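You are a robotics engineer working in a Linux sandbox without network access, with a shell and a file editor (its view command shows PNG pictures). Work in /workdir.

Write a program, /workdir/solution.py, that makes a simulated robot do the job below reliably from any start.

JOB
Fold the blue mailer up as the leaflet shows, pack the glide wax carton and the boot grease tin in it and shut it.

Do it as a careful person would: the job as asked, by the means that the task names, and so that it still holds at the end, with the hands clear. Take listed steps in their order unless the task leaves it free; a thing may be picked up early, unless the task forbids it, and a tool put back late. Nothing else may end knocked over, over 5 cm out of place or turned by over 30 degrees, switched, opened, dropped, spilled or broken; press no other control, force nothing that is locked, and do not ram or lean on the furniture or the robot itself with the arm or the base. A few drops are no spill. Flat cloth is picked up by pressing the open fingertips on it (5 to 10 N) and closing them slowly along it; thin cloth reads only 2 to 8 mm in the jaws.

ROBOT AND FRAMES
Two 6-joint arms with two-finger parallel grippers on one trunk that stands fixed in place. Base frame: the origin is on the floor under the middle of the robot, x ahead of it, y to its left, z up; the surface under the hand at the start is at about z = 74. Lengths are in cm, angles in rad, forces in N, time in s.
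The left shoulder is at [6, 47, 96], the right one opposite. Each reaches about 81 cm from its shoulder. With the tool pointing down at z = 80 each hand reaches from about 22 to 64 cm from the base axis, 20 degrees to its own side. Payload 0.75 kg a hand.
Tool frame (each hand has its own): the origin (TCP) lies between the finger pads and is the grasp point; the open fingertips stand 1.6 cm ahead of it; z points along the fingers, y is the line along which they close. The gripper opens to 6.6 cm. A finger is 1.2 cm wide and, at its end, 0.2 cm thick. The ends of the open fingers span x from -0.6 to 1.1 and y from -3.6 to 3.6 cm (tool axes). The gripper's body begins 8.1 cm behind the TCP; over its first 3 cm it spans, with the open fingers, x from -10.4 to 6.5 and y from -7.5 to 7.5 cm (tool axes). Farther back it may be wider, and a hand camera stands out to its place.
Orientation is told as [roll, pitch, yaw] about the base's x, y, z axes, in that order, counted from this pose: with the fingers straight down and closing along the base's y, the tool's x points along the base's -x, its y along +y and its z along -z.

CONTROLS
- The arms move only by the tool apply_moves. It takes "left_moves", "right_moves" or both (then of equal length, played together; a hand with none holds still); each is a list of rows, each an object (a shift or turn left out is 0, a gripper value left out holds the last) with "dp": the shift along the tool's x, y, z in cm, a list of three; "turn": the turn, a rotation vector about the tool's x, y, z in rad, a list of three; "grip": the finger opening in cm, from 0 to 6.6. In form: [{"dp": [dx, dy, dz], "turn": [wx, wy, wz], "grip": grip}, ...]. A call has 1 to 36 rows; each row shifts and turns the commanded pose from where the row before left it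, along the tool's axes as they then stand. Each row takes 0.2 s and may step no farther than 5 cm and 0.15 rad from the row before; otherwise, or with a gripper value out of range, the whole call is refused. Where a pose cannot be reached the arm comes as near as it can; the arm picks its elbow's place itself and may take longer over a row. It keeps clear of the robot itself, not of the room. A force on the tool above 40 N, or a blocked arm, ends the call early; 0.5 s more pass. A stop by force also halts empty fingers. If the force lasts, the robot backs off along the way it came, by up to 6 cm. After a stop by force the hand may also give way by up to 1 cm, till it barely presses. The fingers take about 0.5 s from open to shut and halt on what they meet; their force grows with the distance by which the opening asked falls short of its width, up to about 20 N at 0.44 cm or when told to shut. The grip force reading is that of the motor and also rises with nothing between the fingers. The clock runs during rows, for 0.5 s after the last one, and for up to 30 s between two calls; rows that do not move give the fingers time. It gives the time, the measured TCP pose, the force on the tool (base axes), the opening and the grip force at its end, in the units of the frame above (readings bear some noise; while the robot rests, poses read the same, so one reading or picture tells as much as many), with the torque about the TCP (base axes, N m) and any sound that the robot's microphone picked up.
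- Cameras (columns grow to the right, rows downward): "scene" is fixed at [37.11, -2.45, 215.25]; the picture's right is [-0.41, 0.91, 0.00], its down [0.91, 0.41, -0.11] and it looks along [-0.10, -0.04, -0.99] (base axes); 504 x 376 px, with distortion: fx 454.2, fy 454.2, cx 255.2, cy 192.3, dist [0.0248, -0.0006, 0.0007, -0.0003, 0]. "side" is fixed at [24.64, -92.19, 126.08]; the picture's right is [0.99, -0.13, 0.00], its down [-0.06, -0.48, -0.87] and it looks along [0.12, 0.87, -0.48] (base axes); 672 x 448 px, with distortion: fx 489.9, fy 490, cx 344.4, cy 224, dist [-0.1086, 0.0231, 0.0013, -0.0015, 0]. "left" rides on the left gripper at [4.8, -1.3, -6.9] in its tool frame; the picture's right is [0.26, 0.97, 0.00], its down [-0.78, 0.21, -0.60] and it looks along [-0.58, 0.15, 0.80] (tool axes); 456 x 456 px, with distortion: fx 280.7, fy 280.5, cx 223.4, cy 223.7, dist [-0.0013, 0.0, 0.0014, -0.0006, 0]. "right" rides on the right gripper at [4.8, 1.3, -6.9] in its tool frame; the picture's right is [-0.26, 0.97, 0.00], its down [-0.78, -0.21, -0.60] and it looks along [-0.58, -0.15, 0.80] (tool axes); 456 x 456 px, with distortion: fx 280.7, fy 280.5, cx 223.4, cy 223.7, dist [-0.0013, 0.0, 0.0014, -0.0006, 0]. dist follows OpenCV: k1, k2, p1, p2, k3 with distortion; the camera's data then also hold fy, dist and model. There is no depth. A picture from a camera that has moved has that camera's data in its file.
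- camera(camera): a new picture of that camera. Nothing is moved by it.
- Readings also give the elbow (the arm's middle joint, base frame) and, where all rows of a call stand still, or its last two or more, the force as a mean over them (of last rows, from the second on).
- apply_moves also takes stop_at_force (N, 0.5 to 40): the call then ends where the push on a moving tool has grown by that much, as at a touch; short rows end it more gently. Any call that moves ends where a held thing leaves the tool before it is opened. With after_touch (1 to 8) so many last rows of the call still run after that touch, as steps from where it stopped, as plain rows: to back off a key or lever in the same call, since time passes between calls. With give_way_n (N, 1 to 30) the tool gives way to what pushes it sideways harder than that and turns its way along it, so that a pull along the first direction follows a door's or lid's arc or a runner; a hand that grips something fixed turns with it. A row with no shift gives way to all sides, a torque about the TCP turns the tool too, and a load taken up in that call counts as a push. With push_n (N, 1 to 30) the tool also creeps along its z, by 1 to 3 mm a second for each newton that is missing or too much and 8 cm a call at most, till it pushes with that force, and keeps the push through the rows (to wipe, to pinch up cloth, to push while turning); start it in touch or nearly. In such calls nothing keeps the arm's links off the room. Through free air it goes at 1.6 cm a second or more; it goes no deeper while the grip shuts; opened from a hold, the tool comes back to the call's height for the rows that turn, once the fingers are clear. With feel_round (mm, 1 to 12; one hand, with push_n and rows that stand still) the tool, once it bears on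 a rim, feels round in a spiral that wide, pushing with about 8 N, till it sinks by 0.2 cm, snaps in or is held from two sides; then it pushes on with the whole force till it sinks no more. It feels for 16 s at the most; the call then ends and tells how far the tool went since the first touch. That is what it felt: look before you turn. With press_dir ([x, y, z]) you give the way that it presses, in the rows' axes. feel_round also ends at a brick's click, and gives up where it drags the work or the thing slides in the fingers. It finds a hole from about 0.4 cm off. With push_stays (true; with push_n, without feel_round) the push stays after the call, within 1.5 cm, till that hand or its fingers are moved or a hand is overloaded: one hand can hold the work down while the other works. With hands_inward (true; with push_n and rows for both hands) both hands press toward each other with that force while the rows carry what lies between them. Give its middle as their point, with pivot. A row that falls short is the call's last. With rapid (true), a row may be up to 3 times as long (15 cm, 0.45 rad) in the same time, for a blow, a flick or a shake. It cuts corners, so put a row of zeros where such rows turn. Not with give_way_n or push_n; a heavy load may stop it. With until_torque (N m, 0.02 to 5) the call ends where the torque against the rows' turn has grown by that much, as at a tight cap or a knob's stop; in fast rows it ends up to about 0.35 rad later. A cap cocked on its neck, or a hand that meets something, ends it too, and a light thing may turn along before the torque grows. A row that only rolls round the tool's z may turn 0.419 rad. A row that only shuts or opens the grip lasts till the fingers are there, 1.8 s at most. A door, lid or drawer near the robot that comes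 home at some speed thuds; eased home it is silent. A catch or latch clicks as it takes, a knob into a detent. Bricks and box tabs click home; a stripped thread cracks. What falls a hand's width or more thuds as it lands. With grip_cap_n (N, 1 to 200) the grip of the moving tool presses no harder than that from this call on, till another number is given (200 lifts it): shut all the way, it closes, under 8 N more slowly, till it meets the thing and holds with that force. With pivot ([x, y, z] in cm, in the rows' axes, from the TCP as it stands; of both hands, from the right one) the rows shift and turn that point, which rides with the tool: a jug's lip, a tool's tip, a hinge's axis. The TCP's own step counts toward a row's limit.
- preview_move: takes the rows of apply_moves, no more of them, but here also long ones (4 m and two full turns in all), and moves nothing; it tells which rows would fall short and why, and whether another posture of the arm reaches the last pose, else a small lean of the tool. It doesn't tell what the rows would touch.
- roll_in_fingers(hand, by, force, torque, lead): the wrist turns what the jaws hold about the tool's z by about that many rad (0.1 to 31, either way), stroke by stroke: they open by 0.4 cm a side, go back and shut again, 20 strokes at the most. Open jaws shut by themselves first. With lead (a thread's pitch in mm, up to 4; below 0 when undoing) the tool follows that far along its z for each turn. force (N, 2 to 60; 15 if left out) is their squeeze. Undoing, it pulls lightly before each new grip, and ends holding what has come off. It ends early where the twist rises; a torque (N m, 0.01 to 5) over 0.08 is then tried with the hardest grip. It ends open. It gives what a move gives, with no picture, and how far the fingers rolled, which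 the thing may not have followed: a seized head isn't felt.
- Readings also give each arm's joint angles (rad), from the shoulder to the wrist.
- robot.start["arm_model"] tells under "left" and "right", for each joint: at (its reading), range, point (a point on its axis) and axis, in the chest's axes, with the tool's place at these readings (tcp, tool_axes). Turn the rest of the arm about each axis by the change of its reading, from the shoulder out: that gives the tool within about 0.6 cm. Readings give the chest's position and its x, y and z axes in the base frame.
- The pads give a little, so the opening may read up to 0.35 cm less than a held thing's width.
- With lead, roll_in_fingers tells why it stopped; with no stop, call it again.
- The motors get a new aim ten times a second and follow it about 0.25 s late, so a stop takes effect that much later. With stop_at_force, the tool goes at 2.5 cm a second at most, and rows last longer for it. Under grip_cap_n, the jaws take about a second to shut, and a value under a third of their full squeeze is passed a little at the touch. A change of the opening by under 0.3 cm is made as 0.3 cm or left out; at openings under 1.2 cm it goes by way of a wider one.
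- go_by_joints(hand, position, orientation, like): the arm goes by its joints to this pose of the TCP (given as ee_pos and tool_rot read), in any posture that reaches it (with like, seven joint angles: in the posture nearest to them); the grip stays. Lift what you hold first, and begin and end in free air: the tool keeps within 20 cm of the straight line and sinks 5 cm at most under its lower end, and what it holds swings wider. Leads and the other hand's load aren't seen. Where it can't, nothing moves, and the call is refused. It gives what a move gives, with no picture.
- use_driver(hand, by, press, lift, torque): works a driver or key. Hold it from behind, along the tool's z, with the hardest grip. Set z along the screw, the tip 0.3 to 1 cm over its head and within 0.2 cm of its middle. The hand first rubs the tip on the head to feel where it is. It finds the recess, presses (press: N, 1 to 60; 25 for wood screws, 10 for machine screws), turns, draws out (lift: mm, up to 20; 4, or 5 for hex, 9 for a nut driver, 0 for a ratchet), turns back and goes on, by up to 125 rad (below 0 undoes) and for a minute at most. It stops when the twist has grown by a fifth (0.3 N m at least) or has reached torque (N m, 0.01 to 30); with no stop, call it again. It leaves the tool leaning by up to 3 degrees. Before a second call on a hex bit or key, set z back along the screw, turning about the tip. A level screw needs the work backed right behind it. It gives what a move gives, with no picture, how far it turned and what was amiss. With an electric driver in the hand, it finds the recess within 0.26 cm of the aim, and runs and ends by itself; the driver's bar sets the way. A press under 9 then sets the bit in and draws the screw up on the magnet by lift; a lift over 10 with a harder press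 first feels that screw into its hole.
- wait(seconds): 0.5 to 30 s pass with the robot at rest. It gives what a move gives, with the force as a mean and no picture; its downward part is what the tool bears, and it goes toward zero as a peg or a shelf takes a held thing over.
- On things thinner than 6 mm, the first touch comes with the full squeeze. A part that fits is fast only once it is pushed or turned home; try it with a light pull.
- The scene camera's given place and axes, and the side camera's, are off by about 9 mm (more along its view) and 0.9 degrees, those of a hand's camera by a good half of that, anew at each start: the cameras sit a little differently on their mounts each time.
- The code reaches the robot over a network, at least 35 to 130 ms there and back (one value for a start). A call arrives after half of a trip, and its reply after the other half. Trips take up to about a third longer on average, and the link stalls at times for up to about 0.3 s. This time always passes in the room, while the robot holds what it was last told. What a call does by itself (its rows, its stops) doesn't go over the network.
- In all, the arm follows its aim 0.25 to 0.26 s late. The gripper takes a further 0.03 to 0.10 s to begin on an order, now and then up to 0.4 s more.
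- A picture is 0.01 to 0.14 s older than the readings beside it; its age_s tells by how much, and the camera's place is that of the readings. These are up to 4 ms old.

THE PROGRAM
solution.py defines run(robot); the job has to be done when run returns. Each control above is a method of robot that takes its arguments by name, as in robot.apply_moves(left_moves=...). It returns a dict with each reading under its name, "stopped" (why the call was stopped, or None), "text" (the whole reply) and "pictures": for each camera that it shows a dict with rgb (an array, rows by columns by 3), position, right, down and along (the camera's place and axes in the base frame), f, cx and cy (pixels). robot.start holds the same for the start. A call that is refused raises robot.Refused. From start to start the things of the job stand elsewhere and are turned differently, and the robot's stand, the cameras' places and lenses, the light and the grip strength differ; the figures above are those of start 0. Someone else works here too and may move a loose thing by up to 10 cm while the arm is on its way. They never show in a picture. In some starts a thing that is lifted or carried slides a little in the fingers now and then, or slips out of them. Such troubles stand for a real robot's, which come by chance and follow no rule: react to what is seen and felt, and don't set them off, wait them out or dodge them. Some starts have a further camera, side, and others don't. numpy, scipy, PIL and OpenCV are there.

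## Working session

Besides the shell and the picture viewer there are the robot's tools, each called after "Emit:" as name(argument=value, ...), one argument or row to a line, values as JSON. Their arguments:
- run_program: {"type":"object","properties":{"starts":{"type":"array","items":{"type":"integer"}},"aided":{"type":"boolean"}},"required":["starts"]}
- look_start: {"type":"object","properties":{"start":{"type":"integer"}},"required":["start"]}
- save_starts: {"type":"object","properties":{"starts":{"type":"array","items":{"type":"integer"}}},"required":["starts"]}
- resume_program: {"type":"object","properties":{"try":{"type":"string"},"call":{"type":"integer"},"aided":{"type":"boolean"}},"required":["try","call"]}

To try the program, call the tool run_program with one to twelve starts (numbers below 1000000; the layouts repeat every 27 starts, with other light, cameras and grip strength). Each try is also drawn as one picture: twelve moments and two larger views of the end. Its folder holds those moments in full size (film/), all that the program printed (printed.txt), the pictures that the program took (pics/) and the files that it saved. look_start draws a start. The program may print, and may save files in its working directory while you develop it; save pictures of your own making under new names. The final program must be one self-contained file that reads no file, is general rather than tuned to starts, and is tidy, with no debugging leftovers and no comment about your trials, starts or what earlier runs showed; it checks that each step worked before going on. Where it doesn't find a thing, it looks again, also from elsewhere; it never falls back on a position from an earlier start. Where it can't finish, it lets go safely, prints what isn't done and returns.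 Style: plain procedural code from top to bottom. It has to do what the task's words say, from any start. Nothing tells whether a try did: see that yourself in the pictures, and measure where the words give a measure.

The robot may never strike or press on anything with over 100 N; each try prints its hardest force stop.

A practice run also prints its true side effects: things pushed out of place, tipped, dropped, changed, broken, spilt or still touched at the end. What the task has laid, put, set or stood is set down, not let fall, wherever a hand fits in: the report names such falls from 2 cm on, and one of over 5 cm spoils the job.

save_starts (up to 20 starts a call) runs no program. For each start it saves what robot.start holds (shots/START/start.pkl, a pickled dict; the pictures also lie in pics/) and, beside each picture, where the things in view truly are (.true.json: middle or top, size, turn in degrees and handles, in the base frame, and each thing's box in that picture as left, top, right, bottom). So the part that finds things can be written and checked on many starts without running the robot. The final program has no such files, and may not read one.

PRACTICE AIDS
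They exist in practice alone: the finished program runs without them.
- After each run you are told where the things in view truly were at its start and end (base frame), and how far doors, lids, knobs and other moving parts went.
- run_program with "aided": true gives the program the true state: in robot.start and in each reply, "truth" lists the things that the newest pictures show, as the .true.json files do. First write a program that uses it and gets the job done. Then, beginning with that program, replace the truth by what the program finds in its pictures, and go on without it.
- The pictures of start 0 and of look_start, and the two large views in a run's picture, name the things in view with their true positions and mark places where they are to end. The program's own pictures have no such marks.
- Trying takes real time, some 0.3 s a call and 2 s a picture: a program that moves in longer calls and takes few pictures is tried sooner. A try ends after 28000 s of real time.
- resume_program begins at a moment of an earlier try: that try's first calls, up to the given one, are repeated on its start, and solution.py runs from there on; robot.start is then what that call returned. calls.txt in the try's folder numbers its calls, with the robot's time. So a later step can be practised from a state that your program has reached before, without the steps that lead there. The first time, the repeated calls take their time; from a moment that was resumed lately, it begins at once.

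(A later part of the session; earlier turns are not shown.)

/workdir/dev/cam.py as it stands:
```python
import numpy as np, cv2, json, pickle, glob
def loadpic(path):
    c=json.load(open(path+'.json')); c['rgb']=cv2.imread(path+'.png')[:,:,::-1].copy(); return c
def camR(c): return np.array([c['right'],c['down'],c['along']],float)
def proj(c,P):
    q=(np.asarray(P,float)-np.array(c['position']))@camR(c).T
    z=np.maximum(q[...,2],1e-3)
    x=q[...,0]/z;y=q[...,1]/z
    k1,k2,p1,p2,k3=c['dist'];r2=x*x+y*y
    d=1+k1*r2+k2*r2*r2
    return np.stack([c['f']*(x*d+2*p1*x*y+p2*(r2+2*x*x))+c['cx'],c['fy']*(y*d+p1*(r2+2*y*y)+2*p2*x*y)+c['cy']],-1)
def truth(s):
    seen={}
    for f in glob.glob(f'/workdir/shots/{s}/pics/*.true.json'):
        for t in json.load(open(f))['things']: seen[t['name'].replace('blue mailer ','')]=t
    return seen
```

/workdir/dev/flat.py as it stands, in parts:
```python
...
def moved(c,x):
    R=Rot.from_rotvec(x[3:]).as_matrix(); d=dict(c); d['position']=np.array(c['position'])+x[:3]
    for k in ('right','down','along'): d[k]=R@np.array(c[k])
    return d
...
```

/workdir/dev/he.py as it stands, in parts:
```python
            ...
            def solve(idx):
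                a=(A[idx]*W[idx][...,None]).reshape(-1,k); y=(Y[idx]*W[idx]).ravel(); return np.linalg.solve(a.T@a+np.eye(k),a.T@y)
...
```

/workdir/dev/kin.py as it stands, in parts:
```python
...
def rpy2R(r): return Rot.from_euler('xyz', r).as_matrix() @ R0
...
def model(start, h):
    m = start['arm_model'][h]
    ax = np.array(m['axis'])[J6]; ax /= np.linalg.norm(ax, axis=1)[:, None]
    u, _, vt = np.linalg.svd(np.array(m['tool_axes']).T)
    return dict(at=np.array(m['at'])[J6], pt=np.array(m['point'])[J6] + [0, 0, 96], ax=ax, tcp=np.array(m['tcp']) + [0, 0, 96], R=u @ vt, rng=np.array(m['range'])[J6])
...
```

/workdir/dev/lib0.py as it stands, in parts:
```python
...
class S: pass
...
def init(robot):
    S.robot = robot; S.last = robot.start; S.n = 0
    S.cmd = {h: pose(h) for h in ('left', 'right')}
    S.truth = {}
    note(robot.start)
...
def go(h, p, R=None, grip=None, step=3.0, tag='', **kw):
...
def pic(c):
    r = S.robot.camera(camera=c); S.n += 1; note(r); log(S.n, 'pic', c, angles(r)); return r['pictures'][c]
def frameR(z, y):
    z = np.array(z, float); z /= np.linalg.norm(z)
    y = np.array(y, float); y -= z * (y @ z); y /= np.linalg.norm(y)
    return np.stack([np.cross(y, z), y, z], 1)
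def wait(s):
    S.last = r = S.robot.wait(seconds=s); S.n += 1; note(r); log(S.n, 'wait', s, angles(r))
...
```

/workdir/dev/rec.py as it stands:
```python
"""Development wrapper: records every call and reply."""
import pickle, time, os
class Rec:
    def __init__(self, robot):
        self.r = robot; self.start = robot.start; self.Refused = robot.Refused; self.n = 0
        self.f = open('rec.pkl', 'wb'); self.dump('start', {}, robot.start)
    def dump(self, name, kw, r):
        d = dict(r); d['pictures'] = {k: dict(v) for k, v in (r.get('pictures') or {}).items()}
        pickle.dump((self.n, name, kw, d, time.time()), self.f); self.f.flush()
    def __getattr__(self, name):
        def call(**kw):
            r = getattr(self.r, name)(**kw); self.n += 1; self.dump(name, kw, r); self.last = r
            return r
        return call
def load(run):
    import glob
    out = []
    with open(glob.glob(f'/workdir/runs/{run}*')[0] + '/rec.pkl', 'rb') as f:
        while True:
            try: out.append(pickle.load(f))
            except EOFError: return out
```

```bash
cd /workdir; cat dev/lib0.py > solution.py; cat >> solution.py <<'EOF'
def run(robot):
    init(robot)
    c = np.array([36.8, 0.3, 74.1])
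    th = np.radians(55)
    RR = frameR([0, np.sin(th), -np.cos(th)], [0, 1, 0])
    tip = RR @ [0.25, -3.4, 1.6]
    S.cmd['right'] = (np.array([c[0], c[1] - 24.5, 74.8]) - tip + [0, 4 + 2.4 + 2, -0.9 + 3.2 + 2.8], RR)
    def T(y, z, **k): go('right', np.array([37.5, y, z]) - tip, **k)
    # inner hinge at y=-13.2
    T(-17.5, 78.3)
    for y, z in ((-14, 78.5), (-12.7, 78.5), (-11.4, 78.5), (-10, 78), (-9, 77.3), (-8.5, 76.2)):
        T(y, z); T(-15, 78.5); T(-17.5, 77.5)
        if y == -12.7: wait(20)
    wait(10); wait(30)
    T(-14, 78.5); T(-10, 78); T(-8.5, 76.2); wait(20); T(-15, 78.5); T(-17.5, 77.5); wait(30)
    pic('right')
EOF
```

```text
(no output)
```

Emit:
resume_program(
  try="runs/005_start13",
  call=32,
  aided=true,
)

```text
start 13: the program ran to its end; ended at 164 s after 30 calls; force stops 0; side effects: coach mailer is still touched; picture: runs/009_start13/film.png
truly, at the start (base frame, cm): blue mailer middle [36.8, 0.3, 74.1], turned -91.0 degrees; glide wax carton middle [48.6, 25.7, 74.9], turned -35.0 degrees; blue mailer inside top [37.2, 0.2, 74.3], turned -91.0 degrees; boot grease tin middle [44.0, -35.3, 74.9], turned -97.0 degrees; blue mailer right wall top middle [36.5, -15.7, 74.1], turned to 0.0 degrees (shut 90.0, open 0.0); blue mailer right outer wall middle [36.6, -12.2, 74.1], turned to -0.0 degrees (shut 90.0, open 0.0); blue mailer right inner wall middle [36.5, -19.2, 74.1], turned to 0.0 degrees (shut 90.0, open 0.0); blue mailer right back ear middle [45.3, -11.4, 74.1], turned to 0.0 degrees (shut 90.0, open 0.0); blue mailer right front ear middle [27.9, -11.1, 74.1], turned to -0.0 degrees (shut 90.0, open 0.0); blue mailer left outer wall middle [37.0, 12.7, 74.1], turned to -0.0 degrees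 (shut 90.0, open 0.0); blue mailer left front ear middle [28.3, 11.9, 74.1], turned to -0.0 degrees (shut 90.0, open 0.0); blue mailer right lid wing middle [54.1, -10.6, 74.1], turned to 0.0 degrees (shut 90.0, open 0.0); blue mailer left wall top middle [37.1, 16.2, 74.1], turned to 0.0 degrees (shut 90.0, open 0.0); blue mailer back wall middle [45.6, 0.1, 74.1], turned to -0.0 degrees (shut 90.0, open 0.0); blue mailer left inner wall middle [37.2, 19.7, 74.1], turned to 0.0 degrees (shut 90.0, open 0.0); blue mailer front wall middle [28.0, 0.4, 74.1], turned to 0.0 degrees (shut 90.0, open 0.0)
truly, at the end (base frame, cm): blue mailer middle [38.8, 4.4, 74.1], turned -90.0 degrees; glide wax carton middle [48.8, 25.7, 74.9], turned -35.0 degrees; blue mailer inside top [39.2, 4.4, 74.3], turned -90.0 degrees; boot grease tin middle [44.0, -35.3, 74.9], turned -97.0 degrees; blue mailer right inner wall middle [38.6, -14.7, 75.5], turned to 25.6 degrees (shut 90.0, open 0.0); blue mailer right wall top middle [38.7, -11.6, 74.2], turned to -0.7 degrees (shut 90.0, open 0.0); blue mailer back wall middle [47.6, 4.4, 74.1], turned to -0.0 degrees (shut 90.0, open 0.0); blue mailer front wall middle [30.0, 4.5, 74.2], turned to 0.0 degrees (shut 90.0, open 0.0); blue mailer right outer wall middle [38.7, -8.1, 74.2], turned to 0.1 degrees (shut 90.0, open 0.0); blue mailer right front ear middle [30.0, -7.0, 74.2], turned to 0.0 degrees (shut 90.0, open 0.0); blue mailer left outer wall middle [38.8, 16.9, 74.2], turned to 0.0 degrees (shut 90.0, open 0.0); blue mailer right back ear middle [47.3, -7.1, 74.2], turned to 0.0 degrees (shut 90.0, open 0.0); blue mailer left back ear middle [47.5, 15.9, 74.2], turned to 0.0 degrees (shut 90.0, open 0.0); blue mailer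 left front ear middle [30.2, 16.0, 74.2], turned to 0.0 degrees (shut 90.0, open 0.0); blue mailer left wall top middle [38.9, 20.4, 74.2], turned to -0.0 degrees (shut 90.0, open 0.0); blue mailer lid middle [56.2, 4.3, 74.1], turned to -0.0 degrees (shut 90.0, open 0.0)
truly, parts that move: blue mailer right wall top turns from 90 (shut) to 0 (open) degrees: 0 at the start, -0.7 to 8.1 on the way, -0.7 at the end; blue mailer right outer wall turns from 90 (shut) to 0 (open) degrees: -0 at the start, -0 to 0.1 on the way, 0.1 at the end; blue mailer right inner wall turns from 90 (shut) to 0 (open) degrees: 0 at the start, 0 to 65.4 on the way, 25.6 at the end; blue mailer right back ear turns from 90 (shut) to 0 (open) degrees: 0 at the start, 0 to 0.1 on the way, 0 at the end; blue mailer right front ear turns from 90 (shut) to 0 (open) degrees: -0 at the start, -0 to -0 on the way, 0 at the end; blue mailer left outer wall turns from 90 (shut) to 0 (open) degrees: -0 at the start, -0 to 0.1 on the way, 0 at the end; blue mailer left front ear turns from 90 (shut) to 0 (open) degrees: -0 at the start, -0 to -0 on the way, 0 at the end; blue mailer right lid wing turns from 90 (shut) to 0 (open) degrees: 0 at the start, 0 to 0 on the way, 0 at the end
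```

```bash
cd /workdir; cat runs/009*/log.txt | cut -c1-200 | sed 's/| o .*t0//'
```

```text
1  r [37.8,-16.9,82] e [0.65,-0.35,0.96] F [-5,-10,13]  riw=47
2  r [37.8,-13.4,82.2] e [2.14,-2.06,1.58] F [-8,-20,26]  riw=61
3  r [37.8,-14.4,82.2] e [2.07,-0.71,1.8] F [3,-8,17]  riw=65
4  r [37.8,-16.9,81.2] e [1.24,-0.52,0.89] F [3,-1,4]  riw=35
5  r [37.8,-12.1,82.2] e [2.59,-2.88,1.17] F [-10,-26,26]  riw=53
6  r [37.8,-14.4,82.2] e [2.14,-0.84,1.11] F [4,-2,8]  riw=50
7  r [37.8,-16.9,81.2] e [0.24,0.62,0.68] F [0,1,4]  riw=32
8 wait 20 M[38.8,4.6,74.1],0,t0 riw=30
9  r [37.8,-10.8,82.2] e [0.04,-0.06,0.4] F [-4,-5,4]  riw=30
10  r [37.8,-14.4,82.2] e [0.11,0.16,-0.48] F [6,4,-8]  riw=30
11  r [37.8,-16.9,81.2] e [0.2,0.15,-0.04] F [5,3,-5]  riw=26
12  r [37.8,-9.4,81.7] e [-0.07,-0.14,0.46] F [-5,-3,4]  riw=26
13  r [37.8,-14.4,82.2] e [0.13,0.15,-0.46] F [7,4,-8]  riw=26
14  r [37.8,-16.9,81.2] e [0.29,0.12,0.02] F [3,3,-4]  riw=26
15  r [37.8,-8.4,81] e [-0.2,0.06,0.44] F [-5,-5,5]  riw=26
16  r [37.8,-14.4,82.2] e [0.3,0.33,-0.46] F [7,4,-8]  riw=26
17  r [37.8,-16.9,81.2] e [0.49,0.45,0.04] F [3,3,-4]  riw=26
18  r [37.8,-7.9,79.9] e [-0.28,0.07,0.31] F [-5,-5,4]  riw=26
19  r [37.8,-14.4,82.2] e [0.03,0.24,-0.42] F [6,4,-7]  riw=26
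20  r [37.8,-16.9,81.2] e [0.22,0.25,0.04] F [4,1,-2]  riw=26
21 wait 10 M[38.8,4.5,74.1],0,t0 riw=26
22 wait 30 M[38.8,4.5,74.1],0,t0 riw=26
23  r [37.8,-13.4,82.2] e [-0.24,0.04,-0.13] F [-2,-3,0]  riw=26
24  r [37.8,-9.4,81.7] e [-0.13,-0.01,0.36] F [-5,-5,4]  riw=26
25  r [37.8,-7.9,79.9] e [0.02,0,0.44] F [-6,-4,5]  riw=26
26 wait 20 M[38.8,4.5,74.1],0,t0 riw=26
27  r [37.8,-14.4,82.2] e [0.11,0.09,-0.37] F [6,4,-8]  riw=26
28  r [37.8,-16.9,81.2] e [-0.13,0.34,-0.08] F [5,2,-6]  riw=26
29 wait 30 M[38.8,4.4,74.1],0,t0 riw=26
30 pic right M[38.8,4.4,74.1],0,t0 riw=26
```

```bash
cd /workdir; python3 -c "
import sys; sys.path.insert(0,'dev')
from cam import *; from kin import *; from rec import load
ims=[]
for run,h in (('008_start13','right'),('008_start26','left')):
    L=load(run); P=[]
    for n,name,kw,r,_ in L:
        if name!='camera': last=r; continue
        if kw['camera']==h: P.append(r['pictures'][h]); ll=last
    c=P[-1]; p=np.array(ll[h+'_ee_pos']);R=rpy2R(ll[h+'_tool_rot'])
    print(np.round(R.T@(c['position']-p),2),np.round(camR(c)@R,3))
    im=np.percentile([q['rgb'] for q in P],60,axis=0); im=(255*(im/255)**0.55).astype(np.uint8)[:,:,::-1]
    im=cv2.resize(im,None,fx=2,fy=2,interpolation=cv2.INTER_CUBIC)
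    for y in (-3.3,3.3,-3.5,3.5):
        for x in (-0.6,0.6):
            uv=(proj(c,p+R@[x,y,1.6])+0.5)*2-0.5; cv2.circle(im,tuple(np.round(uv).astype(int).tolist()),2,(0,0,255) if x>0 else (0,255,0),-1)
    ims.append(im[250:])
cv2.imwrite('v/a.png',np.hstack(ims))
"
```

```text
[ 4.76  1.3  -6.9 ] [[-0.256  0.967  0.   ]
 [-0.776 -0.205 -0.596]
 [-0.576 -0.153  0.803]]
[ 4.78 -1.29 -6.95] [[ 0.258  0.966  0.001]
 [-0.775  0.207 -0.597]
 [-0.577  0.153  0.802]]
```

View /workdir/v/a.png

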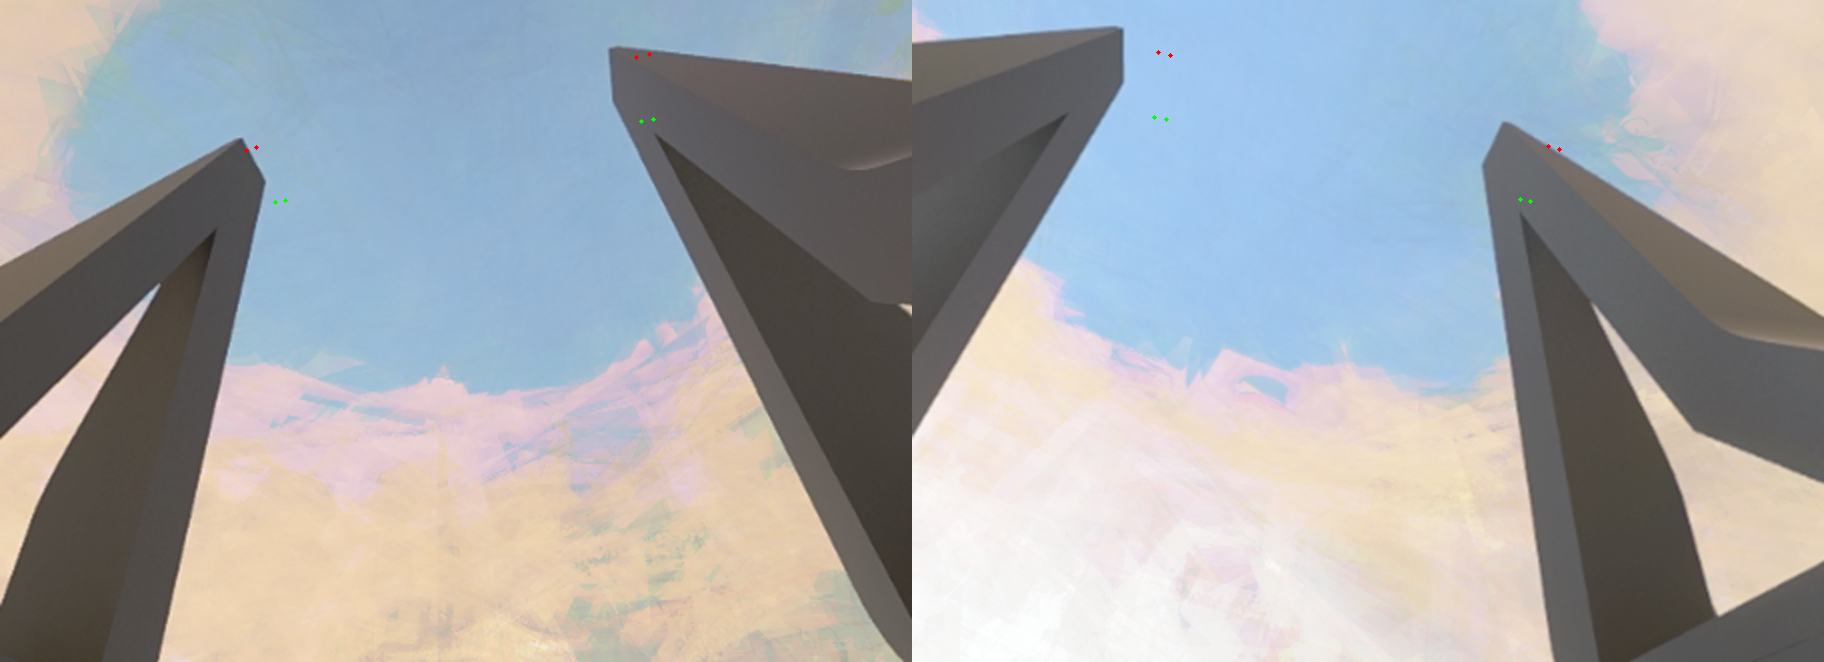

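```bash
cd /workdir; cat > dev/fing.py <<'EOF'
import sys; sys.path.insert(0,'/workdir/dev')
from flat import *; from kin import *; from rec import load
from scipy.optimize import least_squares
np.set_printoptions(precision=3,suppress=True,linewidth=170)
def toolcam(c,r,h):
    p=np.array(r[h+'_ee_pos']);R=rpy2R(r[h+'_tool_rot']); d=dict(c)
    d['position']=np.array([4.78,1.3 if h=='right' else -1.3,-6.92])
    for k in ('right','down','along'): d[k]=R.T@np.array(c[k])
    return d
def fmodel(g):
    xa,xb,z0,t,sb,sa,sy,y0=g; P=[];T=[];I=[]
    for s in (1,-1):
        for d in np.linspace(0.2,3.2,12):
            P+=[[xb-sb*d,s*y0,z0-d],[xa+sa*d,s*(y0+t+sy*d),z0-d]];T+=[[-sb,0,-1],[sa,s*sy,-1]];I+=[[1,0,0],[-1,-s*.3,0]]
        for f in np.linspace(0.15,0.85,8): P.append([xb+(xa-xb)*f,s*y0,z0]);T.append([1,0,0]);I.append([0,0,-1])
    return np.array(P),np.array(T),np.array(I)
def targets(c,x,g,w):
    P,T,I=fmodel(g); d=moved(c,x); uv=proj(d,P); t=proj(d,P+.02*T)-uv; n=np.c_[t[:,1],-t[:,0]]; n/=np.linalg.norm(n,axis=1)[:,None]
    n*=-np.sign(((proj(d,P+.02*I)-uv)*n).sum(1))[:,None]
    s=c['rgb'].astype(np.float32).sum(-1)
    o=np.arange(-w-2,w+2.1,.25); q=uv[:,None]+n[:,None]*o[None,:,None]; G=map_coordinates(s,[q[...,1],q[...,0]],order=1,mode='nearest')
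    D=(G[:,12:-4]-G[:,4:-12])*(G[:,:-16]<200); D=cv2.GaussianBlur(D,(9,1),1.5); k=D.argmax(1)
    return uv+n*o[k+8][:,None],n,(D.max(1)>50)
cams=[]
for s in range(27):
    st=pickle.load(open(f'shots/{s}/start.pkl','rb'))
    for h in ('left','right'): cams.append((s,h,toolcam(st['pictures'][h],st,h)))
g=np.array([.55,-.55,1.6,.15,.38,.45,.3,3.3]); X=np.zeros((len(cams),6))
sig=np.array([.4,.4,.4,.006,.006,.006])
for i,(s,h,c) in enumerate(cams):
    P,T,I=fmodel(g); sm=c['rgb'].astype(np.float32).sum(-1); dark=cv2.GaussianBlur((sm<170).astype(np.float32),(0,0),2)
    best=[]
    grid=np.array(np.meshgrid(*[np.arange(-1.2,1.21,.1)]*3)).reshape(3,-1).T
    a=proj(c,(P+.2*I)[None]-grid[:,None]);b=proj(c,(P-.2*I)[None]-grid[:,None])
    f=lambda u: map_coordinates(dark,[u[...,1],u[...,0]],order=1,mode='nearest')
    X[i,:3]=grid[(f(a)-f(b)).mean(1).argmax()]
for w in (12,8,5,3,2,2):
    tg=[targets(c,x,g,w) for (s,h,c),x in zip(cams,X)]
    for it in range(3):
        Hg=np.eye(8)*1;bg=np.zeros(8);keep=[];allr=[]
        for (s,h,c),x,(t,n,ok) in zip(cams,X,tg):
            F=lambda x,g:((proj(moved(c,x),fmodel(g)[0])-t)*n).sum(1)[ok]
            r=F(x,g);Jx=np.stack([(F(x+e,g)-r)/1e-4 for e in np.eye(6)*1e-4],1);Jg=np.stack([(F(x,g+e)-r)/1e-4 for e in np.eye(8)*1e-4],1)
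            W=1/(1+(r/max(.4,w/5))**2); A=np.linalg.inv(Jx.T@(Jx*W[:,None])+np.diag(1/sig**2)); bx=Jx.T@(W*r)+x/sig**2; C=Jg.T@(Jx*W[:,None])
            Hg+=Jg.T@(Jg*W[:,None])-C@A@C.T; bg+=Jg.T@(W*r)-C@A@bx; keep.append((A,bx,C)); allr+=list(r)
        Hg[7,7]+=1e8
        dg=-np.linalg.solve(Hg,bg); g=g+dg
        for i,(A,bx,C) in enumerate(keep): X[i]-=A@(bx+C.T@dg)
    print(w,g,np.median(np.abs(allr)))
print(X.mean(0),X.std(0))
for (s,h,c),x in zip(cams,X):
    if s in (13,26): print(s,h,x)
EOF
time python3 dev/fing.py
```

```text
12 [ 0.912 -0.192  1.215 -0.163  0.144  0.231  0.242  3.3  ] 0.6918511931086672
8 [ 0.944 -0.221  1.66  -0.262  0.175  0.23   0.32   3.3  ] 0.28097092655247424
5 [ 0.908 -0.205  1.666 -0.25   0.176  0.231  0.343  3.3  ] 0.1966383304237142
3 [ 0.897 -0.197  1.653 -0.206  0.182  0.226  0.359  3.3  ] 0.21299378667987423
2 [ 0.871 -0.193  1.643 -0.118  0.191  0.221  0.376  3.3  ] 0.21458629626194048
2 [ 0.846 -0.192  1.644 -0.044  0.196  0.222  0.371  3.3  ] 0.20661181526409406
[ 0.     0.035 -0.     0.    -0.    -0.001] [0.424 0.341 0.6   0.006 0.002 0.006]
13 left [-0.166 -0.342 -0.756 -0.    -0.004  0.004]
13 right [ 0.043  0.326 -0.323 -0.006  0.002  0.004]
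26 left [ 0.094  0.856 -0.331 -0.    -0.002 -0.002]
26 right [-0.794 -0.428 -0.035 -0.005 -0.006  0.003]
real	0m11.572s
user	0m11.321s
sys	0m0.345s
```

```bash
cd /workdir; grep -n " r \[29,-1[345]" runs/007*/log.txt | sed -n 1,3p | cut -c1-120; mkdir -p src; cat > src/a_base.py <<'EOF'
import numpy as np
import cv2
from scipy.ndimage import map_coordinates
from scipy.spatial.transform import Rotation

# ---------------------------------------------------------------- geometry

HANDS = ('left', 'right')
SIDE = {'left': 1, 'right': -1}
OTHER = {'left': 'right', 'right': 'left'}
JOINTS = [0, 1, 3, 4, 5, 6]
DOWN = np.diag([-1.0, 1.0, -1.0])
EX, EY, EZ = np.eye(3)
TABLE = 74.0
OPEN = 6.6

S = {}      # the robot, its last reading and all that has been found out
ARM = {}    # for each hand: its model, its calibration and its command


class Trouble(Exception):
    """A step of the job could not be done."""


def unit(v):
    v = np.asarray(v, float)
    return v / np.linalg.norm(v)


def turn(v):
    """The rotation matrix of a rotation vector."""
    return cv2.Rodrigues(np.asarray(v, float))[0]


def turn_of(R):
    return Rotation.from_matrix(R).as_rotvec()


def about(axis, degrees):
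    return turn(np.asarray(axis, float) * np.radians(degrees))


def from_rpy(rpy):
    return Rotation.from_euler('xyz', rpy).as_matrix() @ DOWN


def aim(z, y):
    """Tool axes with the fingers along z, closing as nearly along y as may be."""
    z = unit(z)
    y = unit(np.asarray(y, float) - z * np.dot(y, z))
    return np.stack([np.cross(y, z), y, z], 1)


# ---------------------------------------------------------------- the arms

# Calibration: joint offsets, the foot's shift and turn, the camera's shift and
# turn on its mount, and joint errors that vary over a turn. These are their spreads.
CAL_SPREAD = np.r_[[0.05] * 6, [0.3] * 3, [0.008] * 3, [0.5] * 3, [0.008] * 3, [0.008] * 12]


def set_up(robot):
    S.update(robot=robot, now=robot.start)
    for h in HANDS:
        m = robot.start['arm_model'][h]
        chest = np.array([0, 0, round(robot.start['chest position'][2])])
        u, _, vt = np.linalg.svd(np.array(m['tool_axes']).T)
        p, R = read_pose(h)
        pic = robot.start['pictures'][h]
        u2, _, vt2 = np.linalg.svd(R.T @ np.array([pic['right'], pic['down'], pic['along']]).T)
        ARM[h] = dict(at=np.array(m['at'])[JOINTS], point=np.array(m['point'])[JOINTS] + chest,
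                      axis=np.array([unit(m['axis'][j]) for j in JOINTS]), range=np.array(m['range'])[JOINTS],
                      tcp=np.array(m['tcp']) + chest, axes=u @ vt,
                      cam_at=R.T @ (np.array(pic['position']) - p), cam_axes=u2 @ vt2,
                      cal=np.zeros(len(CAL_SPREAD)), grip=OPEN,
                      sag=np.array([0, 16, 9, 0, -1, 0]) / 1000, rub=np.array([2, 13, 9, 5, 3, 4]) / 1000)
        take_over(h)


def read_pose(h):
    return np.array(S['now'][h + '_ee_pos'], float), from_rpy(S['now'][h + '_tool_rot'])


def joints(h):
    return np.array(S['now'][h + '_joint angles'], float)[JOINTS]


def take_over(h):
    """Begin anew from where the arm stands: its command is its measured pose."""
    ARM[h].update(sent=read_pose(h), goal=joints(h), way=np.zeros(6), lead=np.zeros(6), trim=np.zeros(6))


def chain(h, q):
    """Tool place, tool axes, and each joint's point and axis, by the robot's own model."""
    a = ARM[h]
    R, t, points, axes = np.eye(3), np.zeros(3), [], []
    for j in range(6):
        points.append(R @ a['point'][j] + t)
        axes.append(R @ a['axis'][j])
        R = R @ turn(a['axis'][j] * (q[j] - a['at'][j]))
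        t = points[-1] - R @ a['point'][j]
    return R @ a['tcp'] + t, R @ a['axes'], np.array(points), np.array(axes)


def true_chain(h, q, cal=None):
    """The same with the calibration applied."""
    k = ARM[h]['cal'] if cal is None else cal
    p, R, points, axes = chain(h, q + k[:6] + k[18:24] * np.sin(q) + k[24:30] * np.cos(q))
    B, foot = turn(k[9:12]), ARM[h]['point'][0]
    return B @ (p - foot) + foot + k[6:9], B @ R, (points - foot) @ B.T + foot + k[6:9], axes @ B.T


def pose(h):
    """Where the tool truly is."""
    return true_chain(h, joints(h))[:2]


def goal_pose(h):
    """Where the tool was last sent."""
    return true_chain(h, ARM[h]['goal'])[:2]


def solve_arm(h, p, R, q):
    """Joint angles near q that put the tool at p, R, and by how many cm they miss."""
    low, high = (ARM[h]['range'] + [0.06, -0.06]).T
    for _ in range(60):
        at, A, points, axes = true_chain(h, q)
        miss = np.r_[p - at, 20 * turn_of(R @ A.T)]
        if np.abs(miss).max() < 0.004:
            break
        J = np.vstack([np.cross(axes, at - points).T, 20 * axes.T])
        step = np.linalg.solve(J.T @ J + 0.3 * np.eye(6), J.T @ miss)
        q = np.clip(q + step * min(1, 0.3 / np.abs(step).max()), low, high)
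    return q, np.abs(miss).max()


def joint_path(h, stops, step):
    """Joint angles and openings, row by row, along straight lines through (place, axes, opening) stops."""
    q, grip = ARM[h]['goal'], ARM[h]['grip']
    p0, R0 = goal_pose(h)
    path = []
    for p1, R1, grip1 in stops:
        w = turn_of(R1 @ R0.T)
        n = max(1, int(np.ceil(max(np.linalg.norm(p1 - p0) / step, np.linalg.norm(w) / min(0.1, 0.04 + 0.03 * step)))))
        grip = grip if grip1 is None else grip1
        for i in range(1, n + 1):
            q, miss = solve_arm(h, p0 + (p1 - p0) * i / n, turn(w * i / n) @ R0, q)
            if miss > 1.0:
                raise Trouble('the %s hand cannot reach %s' % (h, np.round(p1, 1)))
            path.append((q, grip))
        p0, R0 = p1, R1
    return path


def rows_for(h, path):
    """Rows that lead the soft joints along a path, making up for their sag and friction."""
    a, rows = ARM[h], []
    for q, grip in path:
        a['way'] = np.clip(a['way'] + (q - a['goal']) / 0.002, -1, 1)
        a['goal'], a['grip'] = q, grip
        a['lead'] = a['way'] * a['rub'] - a['sag'] + a['trim']
        p1, R1 = chain(h, q + a['lead'])[:2]
        p0, R0 = a['sent']
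        w = turn_of(R0.T @ R1)
        n = max(1, int(np.ceil(max(np.linalg.norm(p1 - p0) / 4.9, np.linalg.norm(w) / 0.148))))
        for i in range(n):
            R = R0 @ turn(w * i / n)
            rows.append({'dp': (R.T @ (p1 - p0) / n).tolist(), 'turn': (w / n).tolist(), 'grip': float(grip)})
        a['sent'] = p1, R1
    return rows


def play(paths, rest=0, **options):
    """Run joint paths of one or both hands. False if the call was stopped."""
    rows = {h: rows_for(h, path) for h, path in paths.items()}
    n = max(len(r) for r in rows.values()) + rest
    for r in rows.values():
        r += [{'dp': [0, 0, 0]}] * (n - len(r))
    for i in range(0, n, 36):
        S['now'] = S['robot'].apply_moves(**{h + '_moves': r[i:i + 36] for h, r in rows.items()}, **options)
        if S['now']['stopped']:
            for h in HANDS:
                take_over(h)
            return False
    return True


def move(h, p, R=None, grip=None, step=2.5, **options):
    return play({h: joint_path(h, [(np.asarray(p, float), goal_pose(h)[1] if R is None else R, grip)], step)}, **options)


def settle(h, within=0.12, tries=4):
    """In free air: nudge the command until the tool stands at its goal."""
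    a = ARM[h]
    for _ in range(tries):
        if np.linalg.norm(pose(h)[0] - goal_pose(h)[0]) < within:
            break
        short = a['goal'] - joints(h)
        for j in np.where(np.abs(short) * [55, 55, 35, 15, 20, 5] > within * 0.6)[0]:
            if short[j] * a['way'][j] > 0.5 * abs(short[j]):
                a['trim'][j] += short[j] * 0.8
            else:
                a['way'][j] = np.sign(short[j])
                a['trim'][j] = 0
        play({h: [(a['goal'], a['grip'])]})
    return np.linalg.norm(pose(h)[0] - goal_pose(h)[0])
EOF
cat > src/b_cal.py <<'EOF'
# ---------------------------------------------------------------- cameras

def view_of(pic, place, axes):
    """A camera: its picture, lens, place and axes (right, down, along as columns)."""
    return dict(rgb=pic['rgb'].astype(np.float32), f=np.array([pic['f'], pic.get('fy', pic['f'])]),
                centre=np.array([pic['cx'], pic['cy']]), dist=np.array(pic.get('dist', np.zeros(5)), float),
                at=np.array(place, float), axes=np.array(axes, float))


def hand_camera(h, q, cal=None):
    k = ARM[h]['cal'] if cal is None else cal
    p, R = true_chain(h, q, k)[:2]
    return p + R @ (ARM[h]['cam_at'] + k[12:15]), R @ turn(k[15:18]) @ ARM[h]['cam_axes']


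def look(name):
    pic = S['robot'].camera(camera=name)['pictures'][name]
    if name in HANDS:
        view = view_of(pic, *hand_camera(name, joints(name)))
    else:
        view = view_of(pic, pic['position'], np.array([pic['right'], pic['down'], pic['along']]).T)
        view = shifted(view, S.get(name, np.zeros(6)))
    view.update(name=name, q={h: joints(h) for h in HANDS}, grip={h: S['now'][h + '_opening'] for h in HANDS})
    return view


def shifted(view, x):
    return dict(view, at=view['at'] + x[:3], axes=turn(x[3:6]) @ view['axes'])


def project(view, points):
    c = (np.asarray(points, float) - view['at']) @ view['axes']
    z = np.maximum(c[..., 2], 1e-3)
    x, y = np.clip(c[..., 0] / z, -1.6, 1.6), np.clip(c[..., 1] / z, -1.6, 1.6)
    k1, k2, p1, p2, _ = view['dist']
    r2 = x * x + y * y
    d = 1 + k1 * r2 + k2 * r2 * r2
    return np.stack([x * d + 2 * p1 * x * y + p2 * (r2 + 2 * x * x),
                     y * d + p1 * (r2 + 2 * y * y) + 2 * p2 * x * y], -1) * view['f'] + view['centre']


def sample(image, uv, outside=np.nan):
    return map_coordinates(image, [uv[..., 1], uv[..., 0]], order=1, cval=outside)


def normals(view, points, along, outward):
    """Pixels of edge points and the unit vectors that point out of the edge there."""
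    uv = project(view, points)
    t = project(view, points + 0.02 * along) - uv
    n = np.stack([t[:, 1], -t[:, 0]], 1) / (np.linalg.norm(t, axis=1)[:, None] + 1e-9)
    return uv, n * np.sign(((project(view, points + 0.02 * outward) - uv) * n).sum(1))[:, None]


def robust_step(residual, x, spread, scale, weight=0.25):
    """One Gauss-Newton step with a prior of zero; gives the new x and the data's information matrix."""
    r = residual(x)
    J = np.stack([(residual(x + e) - r) / 1e-4 for e in np.eye(len(x)) * 1e-4], 1)
    w = weight / (scale ** 2 + r ** 2)
    info = J.T @ (J * w[:, None])
    return x - np.linalg.solve(info + np.diag(spread ** -2.0), J.T @ (w * r) + x / spread ** 2), info


HALF = [(-11.95, 1.0), (-11.95, 9.0), (-11.65, 9.0), (-11.65, 11.9), (-10.3, 14.2), (-6.4, 14.2), (-5.7, 14.2), (-5.7, 15.63), (-5.4, 15.63), (-5.15, 22.45), (5.15, 22.45), (5.4, 15.63), (5.7, 15.63), (5.7, 14.2), (6.4, 14.2), (10.3, 14.2), (11.65, 11.9), (11.65, 9.0), (11.94, 9.0), (12.1, 8.2), (12.6, 9.8), (13.8, 11.2), (15.3, 12.4), (17.0, 13.55), (20.4, 13.55), (22.2, 8.2), (22.9, 8.2), (22.9, 7.7), (26.5, 7.7), (27.9, 7.1), (28.5, 5.7)]


def flat_outline():
    corners = np.array(HALF + [(u, -v) for u, v in HALF[::-1]])
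    points, along = [], []
    for a, b in zip(corners[:-1], corners[1:]):
        length = np.linalg.norm(b - a)
        for s in np.arange(0.3, length - 0.25, 0.35) if length > 0.9 else []:
            points.append([*(a + (b - a) * s / length), 0.3])
            along.append([*((b - a) / length), 0])
    return np.array(points), np.array(along)


def fit_flat(view, place, widths=(40, 40, 30, 20, 12, 8, 5, 3, 3)):
    """How the camera must be shifted and turned to see the flat blank at place; with its information."""
    points, along = flat_outline()
    Rz = turn([0, 0, place[2]])
    points, along = points @ Rz.T + [place[0], place[1], TABLE], along @ Rz.T
    blue = view['rgb'][..., 2] - view['rgb'][..., 0]
    share = blue / (view['rgb'].sum(-1) + 40)
    x = np.zeros(6)
    for width in widths:
        uv, n = normals(shifted(view, x), points, along, np.cross(EZ, along))
        steps = np.arange(-width - 4, width + 4.1, 0.5)
        line = uv[:, None] + n[:, None] * steps[None, :, None]
        B, G = sample(share, line), sample(blue, line)
        fall = np.where((B[:, :-16] > 0.12) & (np.minimum(B[:, 16:], B[:, 12:-4]) < -0.02), G[:, 7:-9] - G[:, 9:-7], -1)
        fall = np.nan_to_num(fall, nan=-1)
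        k, good = fall.argmax(1), fall.max(1) > 5
        if good.sum() < 30:
            return x, np.zeros((6, 6)), 9.0, 0
        near = np.take_along_axis(G, k[:, None] + np.arange(1, 15), 1)[good]
        found = steps[k[good] + 1] + 0.5 * (np.clip(near / near[:, :1], 0, 1).sum(1) - 0.5)
        target = uv[good] + n[good] * found[:, None]

        def residual(x):
            return ((project(shifted(view, x), points[good]) - target) * n[good]).sum(1)
        for _ in range(3):
            x, info = robust_step(residual, x, np.r_[[1.0] * 3, [0.08] * 3], max(0.5, width / 6))
    return x, info, np.median(np.abs(residual(x))), int((np.abs(residual(x)) < 1).sum())


def finger_edges():
    """Points, directions and outward directions of the open fingers' edges, in tool axes."""
    out = []
    for s in (1, -1):
        for d in np.linspace(0.2, 3.2, 12):
            out.append([[-0.19 - 0.196 * d, s * 3.3, 1.64 - d], [-0.196, 0, -1], [-1, 0, 0]])
            out.append([[0.85 + 0.222 * d, s * (3.26 + 0.37 * d), 1.64 - d], [0.222, s * 0.37, -1], [1, s * 0.3, 0]])
        for x in np.linspace(-0.03, 0.69, 8):
            out.append([[x, s * 3.3, 1.64], [1, 0, 0], [0, 0, 1]])
    return np.array(out, float).transpose(1, 0, 2)


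def fit_mount(h, views):
    """The hand camera's shift and turn on its mount, from where it sees its own open fingers."""
    light = np.percentile([v['rgb'].sum(-1) for v in views], 70, axis=0).astype(np.float32)
    view = dict(views[0], at=ARM[h]['cam_at'], axes=ARM[h]['cam_axes'])
    points, along, outward = finger_edges()
    grid = np.array(np.meshgrid(*[np.arange(-1.5, 1.51, 0.1)] * 3)).reshape(3, -1).T
    soft = cv2.GaussianBlur(np.log(light + 30), (0, 0), 2)
    inner = sample(soft, project(view, (points - 0.2 * outward)[::2] - grid[:, None]), 5)
    outer = sample(soft, project(view, (points + 0.2 * outward)[::2] - grid[:, None]), 5)
    x = np.r_[grid[(outer - inner).mean(1).argmax()], 0, 0, 0]
    for width in (8, 5, 3, 2):
        uv, n = normals(shifted(view, x), points, along, outward)
        steps = np.arange(-width - 1, width + 1.1, 0.25)
        G = sample(light, uv[:, None] + n[:, None] * steps[None, :, None], 0)
        target = uv + n * steps[cv2.GaussianBlur(G[:, 8:] - G[:, :-8], (9, 1), 1.5).argmax(1) + 4][:, None]
        for _ in range(3):
            x, info = robust_step(lambda x: ((project(shifted(view, x), points) - target) * n).sum(1),
                                  x, CAL_SPREAD[12:18], max(0.4, width / 5))
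    return x, info


def whitener(info, floor):
    """A matrix that scales a 6-vector's error to unit size, given its information and a least spread."""
    cov = np.linalg.inv(info + np.diag([0.1] * 3 + [10.0] * 3)) + np.diag(np.square(floor))
    return np.linalg.cholesky(np.linalg.inv(cov)).T


def calibrate(sights, mounts, place):
    """Fit both arms and the blank's place to the camera poses seen against the blank."""
    n = len(CAL_SPREAD)
    spread = np.r_[CAL_SPREAD, CAL_SPREAD, 2, 2, 0.1]

    def residual(x):
        out = []
        for h, q, at, axes, scale in sights:
            p, R = hand_camera(h, q, x[HANDS.index(h) * n:][:n])
            Rz = turn([0, 0, place[2] + x[-1]])
            origin = np.array([place[0] + x[-3], place[1] + x[-2], TABLE])
            out.append(scale @ np.r_[Rz.T @ (p - origin) - at, turn_of(Rz.T @ R @ axes.T)])
        for h, (mount, scale) in mounts.items():
            out.append(scale @ (x[HANDS.index(h) * n:][12:18] - mount))
        return np.concatenate(out)
    x = np.r_[ARM['left']['cal'], ARM['right']['cal'], 0, 0, 0]
    for scale in (30, 10, 4, 3):
        x, _ = robust_step(residual, x, spread, scale, scale ** 2)
    ARM['left']['cal'], ARM['right']['cal'] = x[:n], x[n:2 * n]
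    return np.array(place) + x[-3:], np.sqrt(np.mean(residual(x) ** 2))


def sight_of(h, view, place, **options):
    """The hand camera's pose in the blank's frame, or None if the blank was not seen well."""
    x, info, error, count = fit_flat(view, place, **options)
    if error > 0.6 or count < 70:
        return None
    seen, Rz = shifted(view, x), turn([0, 0, place[2]])
    B = np.kron(np.eye(2), Rz)
    return (h, view['q'][h], Rz.T @ (seen['at'] - [place[0], place[1], TABLE]), Rz.T @ seen['axes'],
            whitener(B.T @ info @ B, [0.05] * 3 + [0.002] * 3))
EOF
cat > dev/dev.py <<'EOF'
# ------------------------------------------------ development only
import sys, pickle, os
sys.path.insert(0, '/workdir/dev')
from rec import Rec
def log(*a):
    with open('log.txt', 'a') as f: print(S['robot'].n, ' '.join(map(str, a)).replace(', ', ',').replace('.0,', ',').replace('.0]', ']'), file=f)
def rr(a, n=2): return np.round(a, n).tolist()
SHORT = {'front wall': 'F', 'back wall': 'B', 'lid': 'L', 'tuck flap': 'T', 'blue mailer': 'M'}
TR = {}
def truth():
    r = getattr(S['robot'], 'last', None) if 'last' in S['robot'].__dict__ else S['robot'].start
    for t in r.get('truth') or []:
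        n = t['name'].replace('blue mailer ', '')
        TR[SHORT.get(n) or ''.join(w[0] for w in n.split())] = dict(t, n=S['robot'].n)
    return TR
def angles():
    T = truth(); m = T['M']
    return 'M%s,%d%s ' % (m['centre'][:2], m['yaw'] + 90, ',t%d' % m['tilt'] if m['tilt'] else '') + ' '.join('%s=%d%s' % (n, round(t['now']), '' if t['n'] == S['robot'].n else '?') for n, t in sorted(T.items()) if abs(t.get('now', 0)) > 0.9)
def true_place():
    T = truth(); m = T['M']; a = np.radians(m['yaw'] + 90)
    if 'low' in T and 'row' in T and T['low']['n'] == T['row']['n'] == m['n']:
        d = np.array(T['low']['pivot']) - T['row']['pivot']; a = 0.6 * (np.arctan2(d[1], d[0]) - np.pi / 2) + 0.4 * a
    return np.array([m['centre'][0], m['centre'][1], a])
def save(tag):
    pickle.dump(({k: v for k, v in S.items() if k not in ('robot', 'now')}, ARM), open('state_%s.pkl' % tag, 'wb')); log('SAVED', tag)
def restore(robot, run, tag):
    import glob
    s, a = pickle.load(open(glob.glob('/workdir/runs/%s*' % run)[0] + '/state_%s.pkl' % tag, 'rb'))
    S.update(s); ARM.update(a); S.update(robot=robot, now=robot.start)
def status(tag, h, pt=(0, 0, 0)):
    p, R = pose(h); g, G = goal_pose(h); pt = np.array(pt, float)
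    extra = S['now']['text'].split('chest axes')[1].split('\n', 1)[1:] if 'chest axes' in S['now']['text'] else ''
    log(tag, h[0], rr(p + R @ pt), 'e', rr(p + R @ pt - g - G @ pt), 'F', rr(S['now'][h + '_ft_force'], 0), 'g', S['now'][h + '_opening'], angles(), extra or '')
def wait(s):
    S['now'] = S['robot'].wait(seconds=s); log('wait', s, angles())
EOF
cat > dev/exp.py <<'EOF'
def survey(place):
    sights, views = [], {h: [] for h in HANDS}
    c = np.array([place[0], place[1], TABLE])
    for h in HANDS:
        s = SIDE[h]
        move(OTHER[h], [33, -s * 33, 96], DOWN)
        for dx, dy, z, roll, pitch, yaw in [(0, 16, 22, 10, 0, 10), (-4, 18, 14, 45, 0, 0), (-3, 8, 12, 25, 10, 30), (4, 12, 13, 35, 15, 70),
                                            (0, 20, 12, 20, 0, 95), (-4, 6, 16, 20, -10, 60), (3, 14, 15, 50, 20, 30), (-2, 18, 14, 0, 10, 45)]:
            R = about(EX, -s * roll) @ about(EY, pitch) @ about(EZ, -s * yaw) @ DOWN
            move(h, c + [dx, s * dy, z], R)
            v = look(h); views[h].append(v)
            t = sight_of(h, v, place)
            if t: sights.append(t)
            else: log('no sight', h, dx, dy)
    mounts = {}
    for h in HANDS:
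        x, info = fit_mount(h, views[h]); mounts[h] = x, whitener(info, [0.06] * 3 + [0.002] * 3)
    place, rms = calibrate(sights, mounts, place)
    for h in HANDS: log(h, 'mount', rr(mounts[h][0][:3]), rr(ARM[h]['cal'][12:15]), 'q', rr(np.degrees(ARM[h]['cal'][:6]), 1), 'base', rr(ARM[h]['cal'][6:9]))
    log('place', rr(place, 3), 'rms', rr(rms), len(sights))
    return place
def run(robot):
    robot = Rec(robot); set_up(robot)
    S['place'] = survey(true_place()); save('cal')
    move('left', [33, 33, 96], DOWN)
    h = 'right'
    for roll, pitch, grip, pt in ((0, 0, 6.6, (0.3, -3.3, 1.6)), (30, 0, 6.6, (0.3, -3.3, 1.6)), (55, 0, 6.6, (0.3, -3.3, 1.6)), (30, 0, 0, (0.3, 0, 1.6)), (0, -30, 0, (0.85, 0, 1.6))):
        R = about(EX, roll) @ about(EY, pitch) @ DOWN; pt = np.array(pt)
        at = lambda z: np.array([33, -27, z]) - R @ pt
        move(h, at(80), R, grip); status('up', h, pt)
        move(h, at(75.2), step=1); status('near', h, pt); settle(h); status('settled', h, pt)
        for z in np.arange(74.9, 73.5, -0.2):
            move(h, at(z)); status('d', h, pt)
            if pose(h)[0][2] - goal_pose(h)[0][2] > 0.4: break
        move(h, at(80)); ARM[h]['trim'][:] = 0
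EOF
cat > mk.sh <<'EOF'
cd /workdir; cat src/*.py dev/dev.py dev/exp.py > solution.py; python3 -c "import ast;ast.parse(open('/workdir/solution.py').read())"
EOF
sh mk.sh
```

```text
11:10  r [29,-15.1,75.2] e [0.45,-1.08,0.82] F [0,1,2] | o [0.4,-0.5,1.6] 2.3 M[37.1,-0.3,74.2],-1,t0
15:11  r [29,-14.6,75.3] e [0.49,-1.51,0.51] F [2,1,1] | o [0.4,-0.5,1.6] -0.6 M[37.1,-0.3,74.2],-1,t0
20:13  r [29,-14.3,75.9] e [0.41,-1.13,-0.06] F [-5,-12,6] | o [0.6,-0.5,1.6] 4.7 M[37.3,0,74.1],-1,t0
```

Emit:
run_program(
  starts=[13],
  aided=true,
)

```text
start 13: the program ran to its end; ended at 104 s after 98 calls; force stops 0; side effects: none; picture: runs/010_start13/film.png
truly, at the start (base frame, cm): blue mailer middle [36.8, 0.3, 74.1], turned -91.0 degrees; glide wax carton middle [48.6, 25.7, 74.9], turned -35.0 degrees; blue mailer inside top [37.2, 0.2, 74.3], turned -91.0 degrees; boot grease tin middle [44.0, -35.3, 74.9], turned -97.0 degrees; blue mailer right wall top middle [36.5, -15.7, 74.1], turned to 0.0 degrees (shut 90.0, open 0.0); blue mailer right outer wall middle [36.6, -12.2, 74.1], turned to -0.0 degrees (shut 90.0, open 0.0); blue mailer right inner wall middle [36.5, -19.2, 74.1], turned to 0.0 degrees (shut 90.0, open 0.0); blue mailer right back ear middle [45.3, -11.4, 74.1], turned to 0.0 degrees (shut 90.0, open 0.0); blue mailer right front ear middle [27.9, -11.1, 74.1], turned to -0.0 degrees (shut 90.0, open 0.0); blue mailer left outer wall middle [37.0, 12.7, 74.1], turned to -0.0 degrees (shut 90.0, open 0.0); blue mailer left front ear middle [28.3, 11.9, 74.1], turned to -0.0 degrees (shut 90.0, open 0.0); blue mailer right lid wing middle [54.1, -10.6, 74.1], turned to 0.0 degrees (shut 90.0, open 0.0); blue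 mailer left wall top middle [37.1, 16.2, 74.1], turned to 0.0 degrees (shut 90.0, open 0.0); blue mailer back wall middle [45.6, 0.1, 74.1], turned to -0.0 degrees (shut 90.0, open 0.0); blue mailer left inner wall middle [37.2, 19.7, 74.1], turned to 0.0 degrees (shut 90.0, open 0.0); blue mailer front wall middle [28.0, 0.4, 74.1], turned to 0.0 degrees (shut 90.0, open 0.0)
truly, at the end (base frame, cm): blue mailer middle [36.8, 0.3, 74.2], turned -91.0 degrees; glide wax carton middle [48.6, 25.7, 74.9], turned -35.0 degrees; blue mailer inside top [37.2, 0.3, 74.3], turned -91.0 degrees; boot grease tin middle [44.0, -35.3, 74.9], turned -97.0 degrees; blue mailer right inner wall middle [36.5, -19.2, 74.2], turned to 0.0 degrees (shut 90.0, open 0.0); blue mailer right wall top middle [36.5, -15.7, 74.2], turned to -0.0 degrees (shut 90.0, open 0.0); blue mailer right outer wall middle [36.6, -12.2, 74.2], turned to -0.0 degrees (shut 90.0, open 0.0); blue mailer right front ear middle [27.9, -11.1, 74.2], turned to 0.0 degrees (shut 90.0, open 0.0); blue mailer right back ear middle [45.3, -11.4, 74.2], turned to -0.0 degrees (shut 90.0, open 0.0); blue mailer left inner wall middle [37.1, 19.7, 74.2], turned to -0.0 degrees (shut 90.0, open 0.0); blue mailer right lid wing middle [54.1, -10.6, 74.2], turned to 0.0 degrees (shut 90.0, open 0.0); blue mailer front wall middle [28.0, 0.4, 74.2], turned to 0.0 degrees (shut 90.0, open 0.0); blue mailer left wall top middle [37.1, 16.2, 74.2], turned to -0.0 degrees (shut 90.0, open 0.0); blue mailer back wall middle [45.6, 0.1, 74.2], turned to -0.0 degrees (shut 90.0, open 0.0); blue mailer left outer wall middle [37.0, 12.8, 74.2], turned to -0.0 degrees (shut 90.0, open 0.0); blue mailer left front ear middle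 [28.3, 11.9, 74.2], turned to 0.0 degrees (shut 90.0, open 0.0)
truly, parts that move: blue mailer right wall top turns from 90 (shut) to 0 (open) degrees: 0 at the start, 0 to 0 on the way, -0 at the end; blue mailer right outer wall turns from 90 (shut) to 0 (open) degrees: -0 at the start, -0 to -0 on the way, -0 at the end; blue mailer right inner wall turns from 90 (shut) to 0 (open) degrees: 0 at the start, 0 to 0 on the way, 0 at the end; blue mailer right back ear turns from 90 (shut) to 0 (open) degrees: 0 at the start, 0 to 0 on the way, -0 at the end; blue mailer right front ear turns from 90 (shut) to 0 (open) degrees: -0 at the start, -0 to -0 on the way, 0 at the end; blue mailer left outer wall turns from 90 (shut) to 0 (open) degrees: -0 at the start, -0 to -0 on the way, -0 at the end; blue mailer left front ear turns from 90 (shut) to 0 (open) degrees: -0 at the start, -0 to -0 on the way, 0 at the end; blue mailer right lid wing turns from 90 (shut) to 0 (open) degrees: 0 at the start, 0 to 0 on the way, 0 at the end
```

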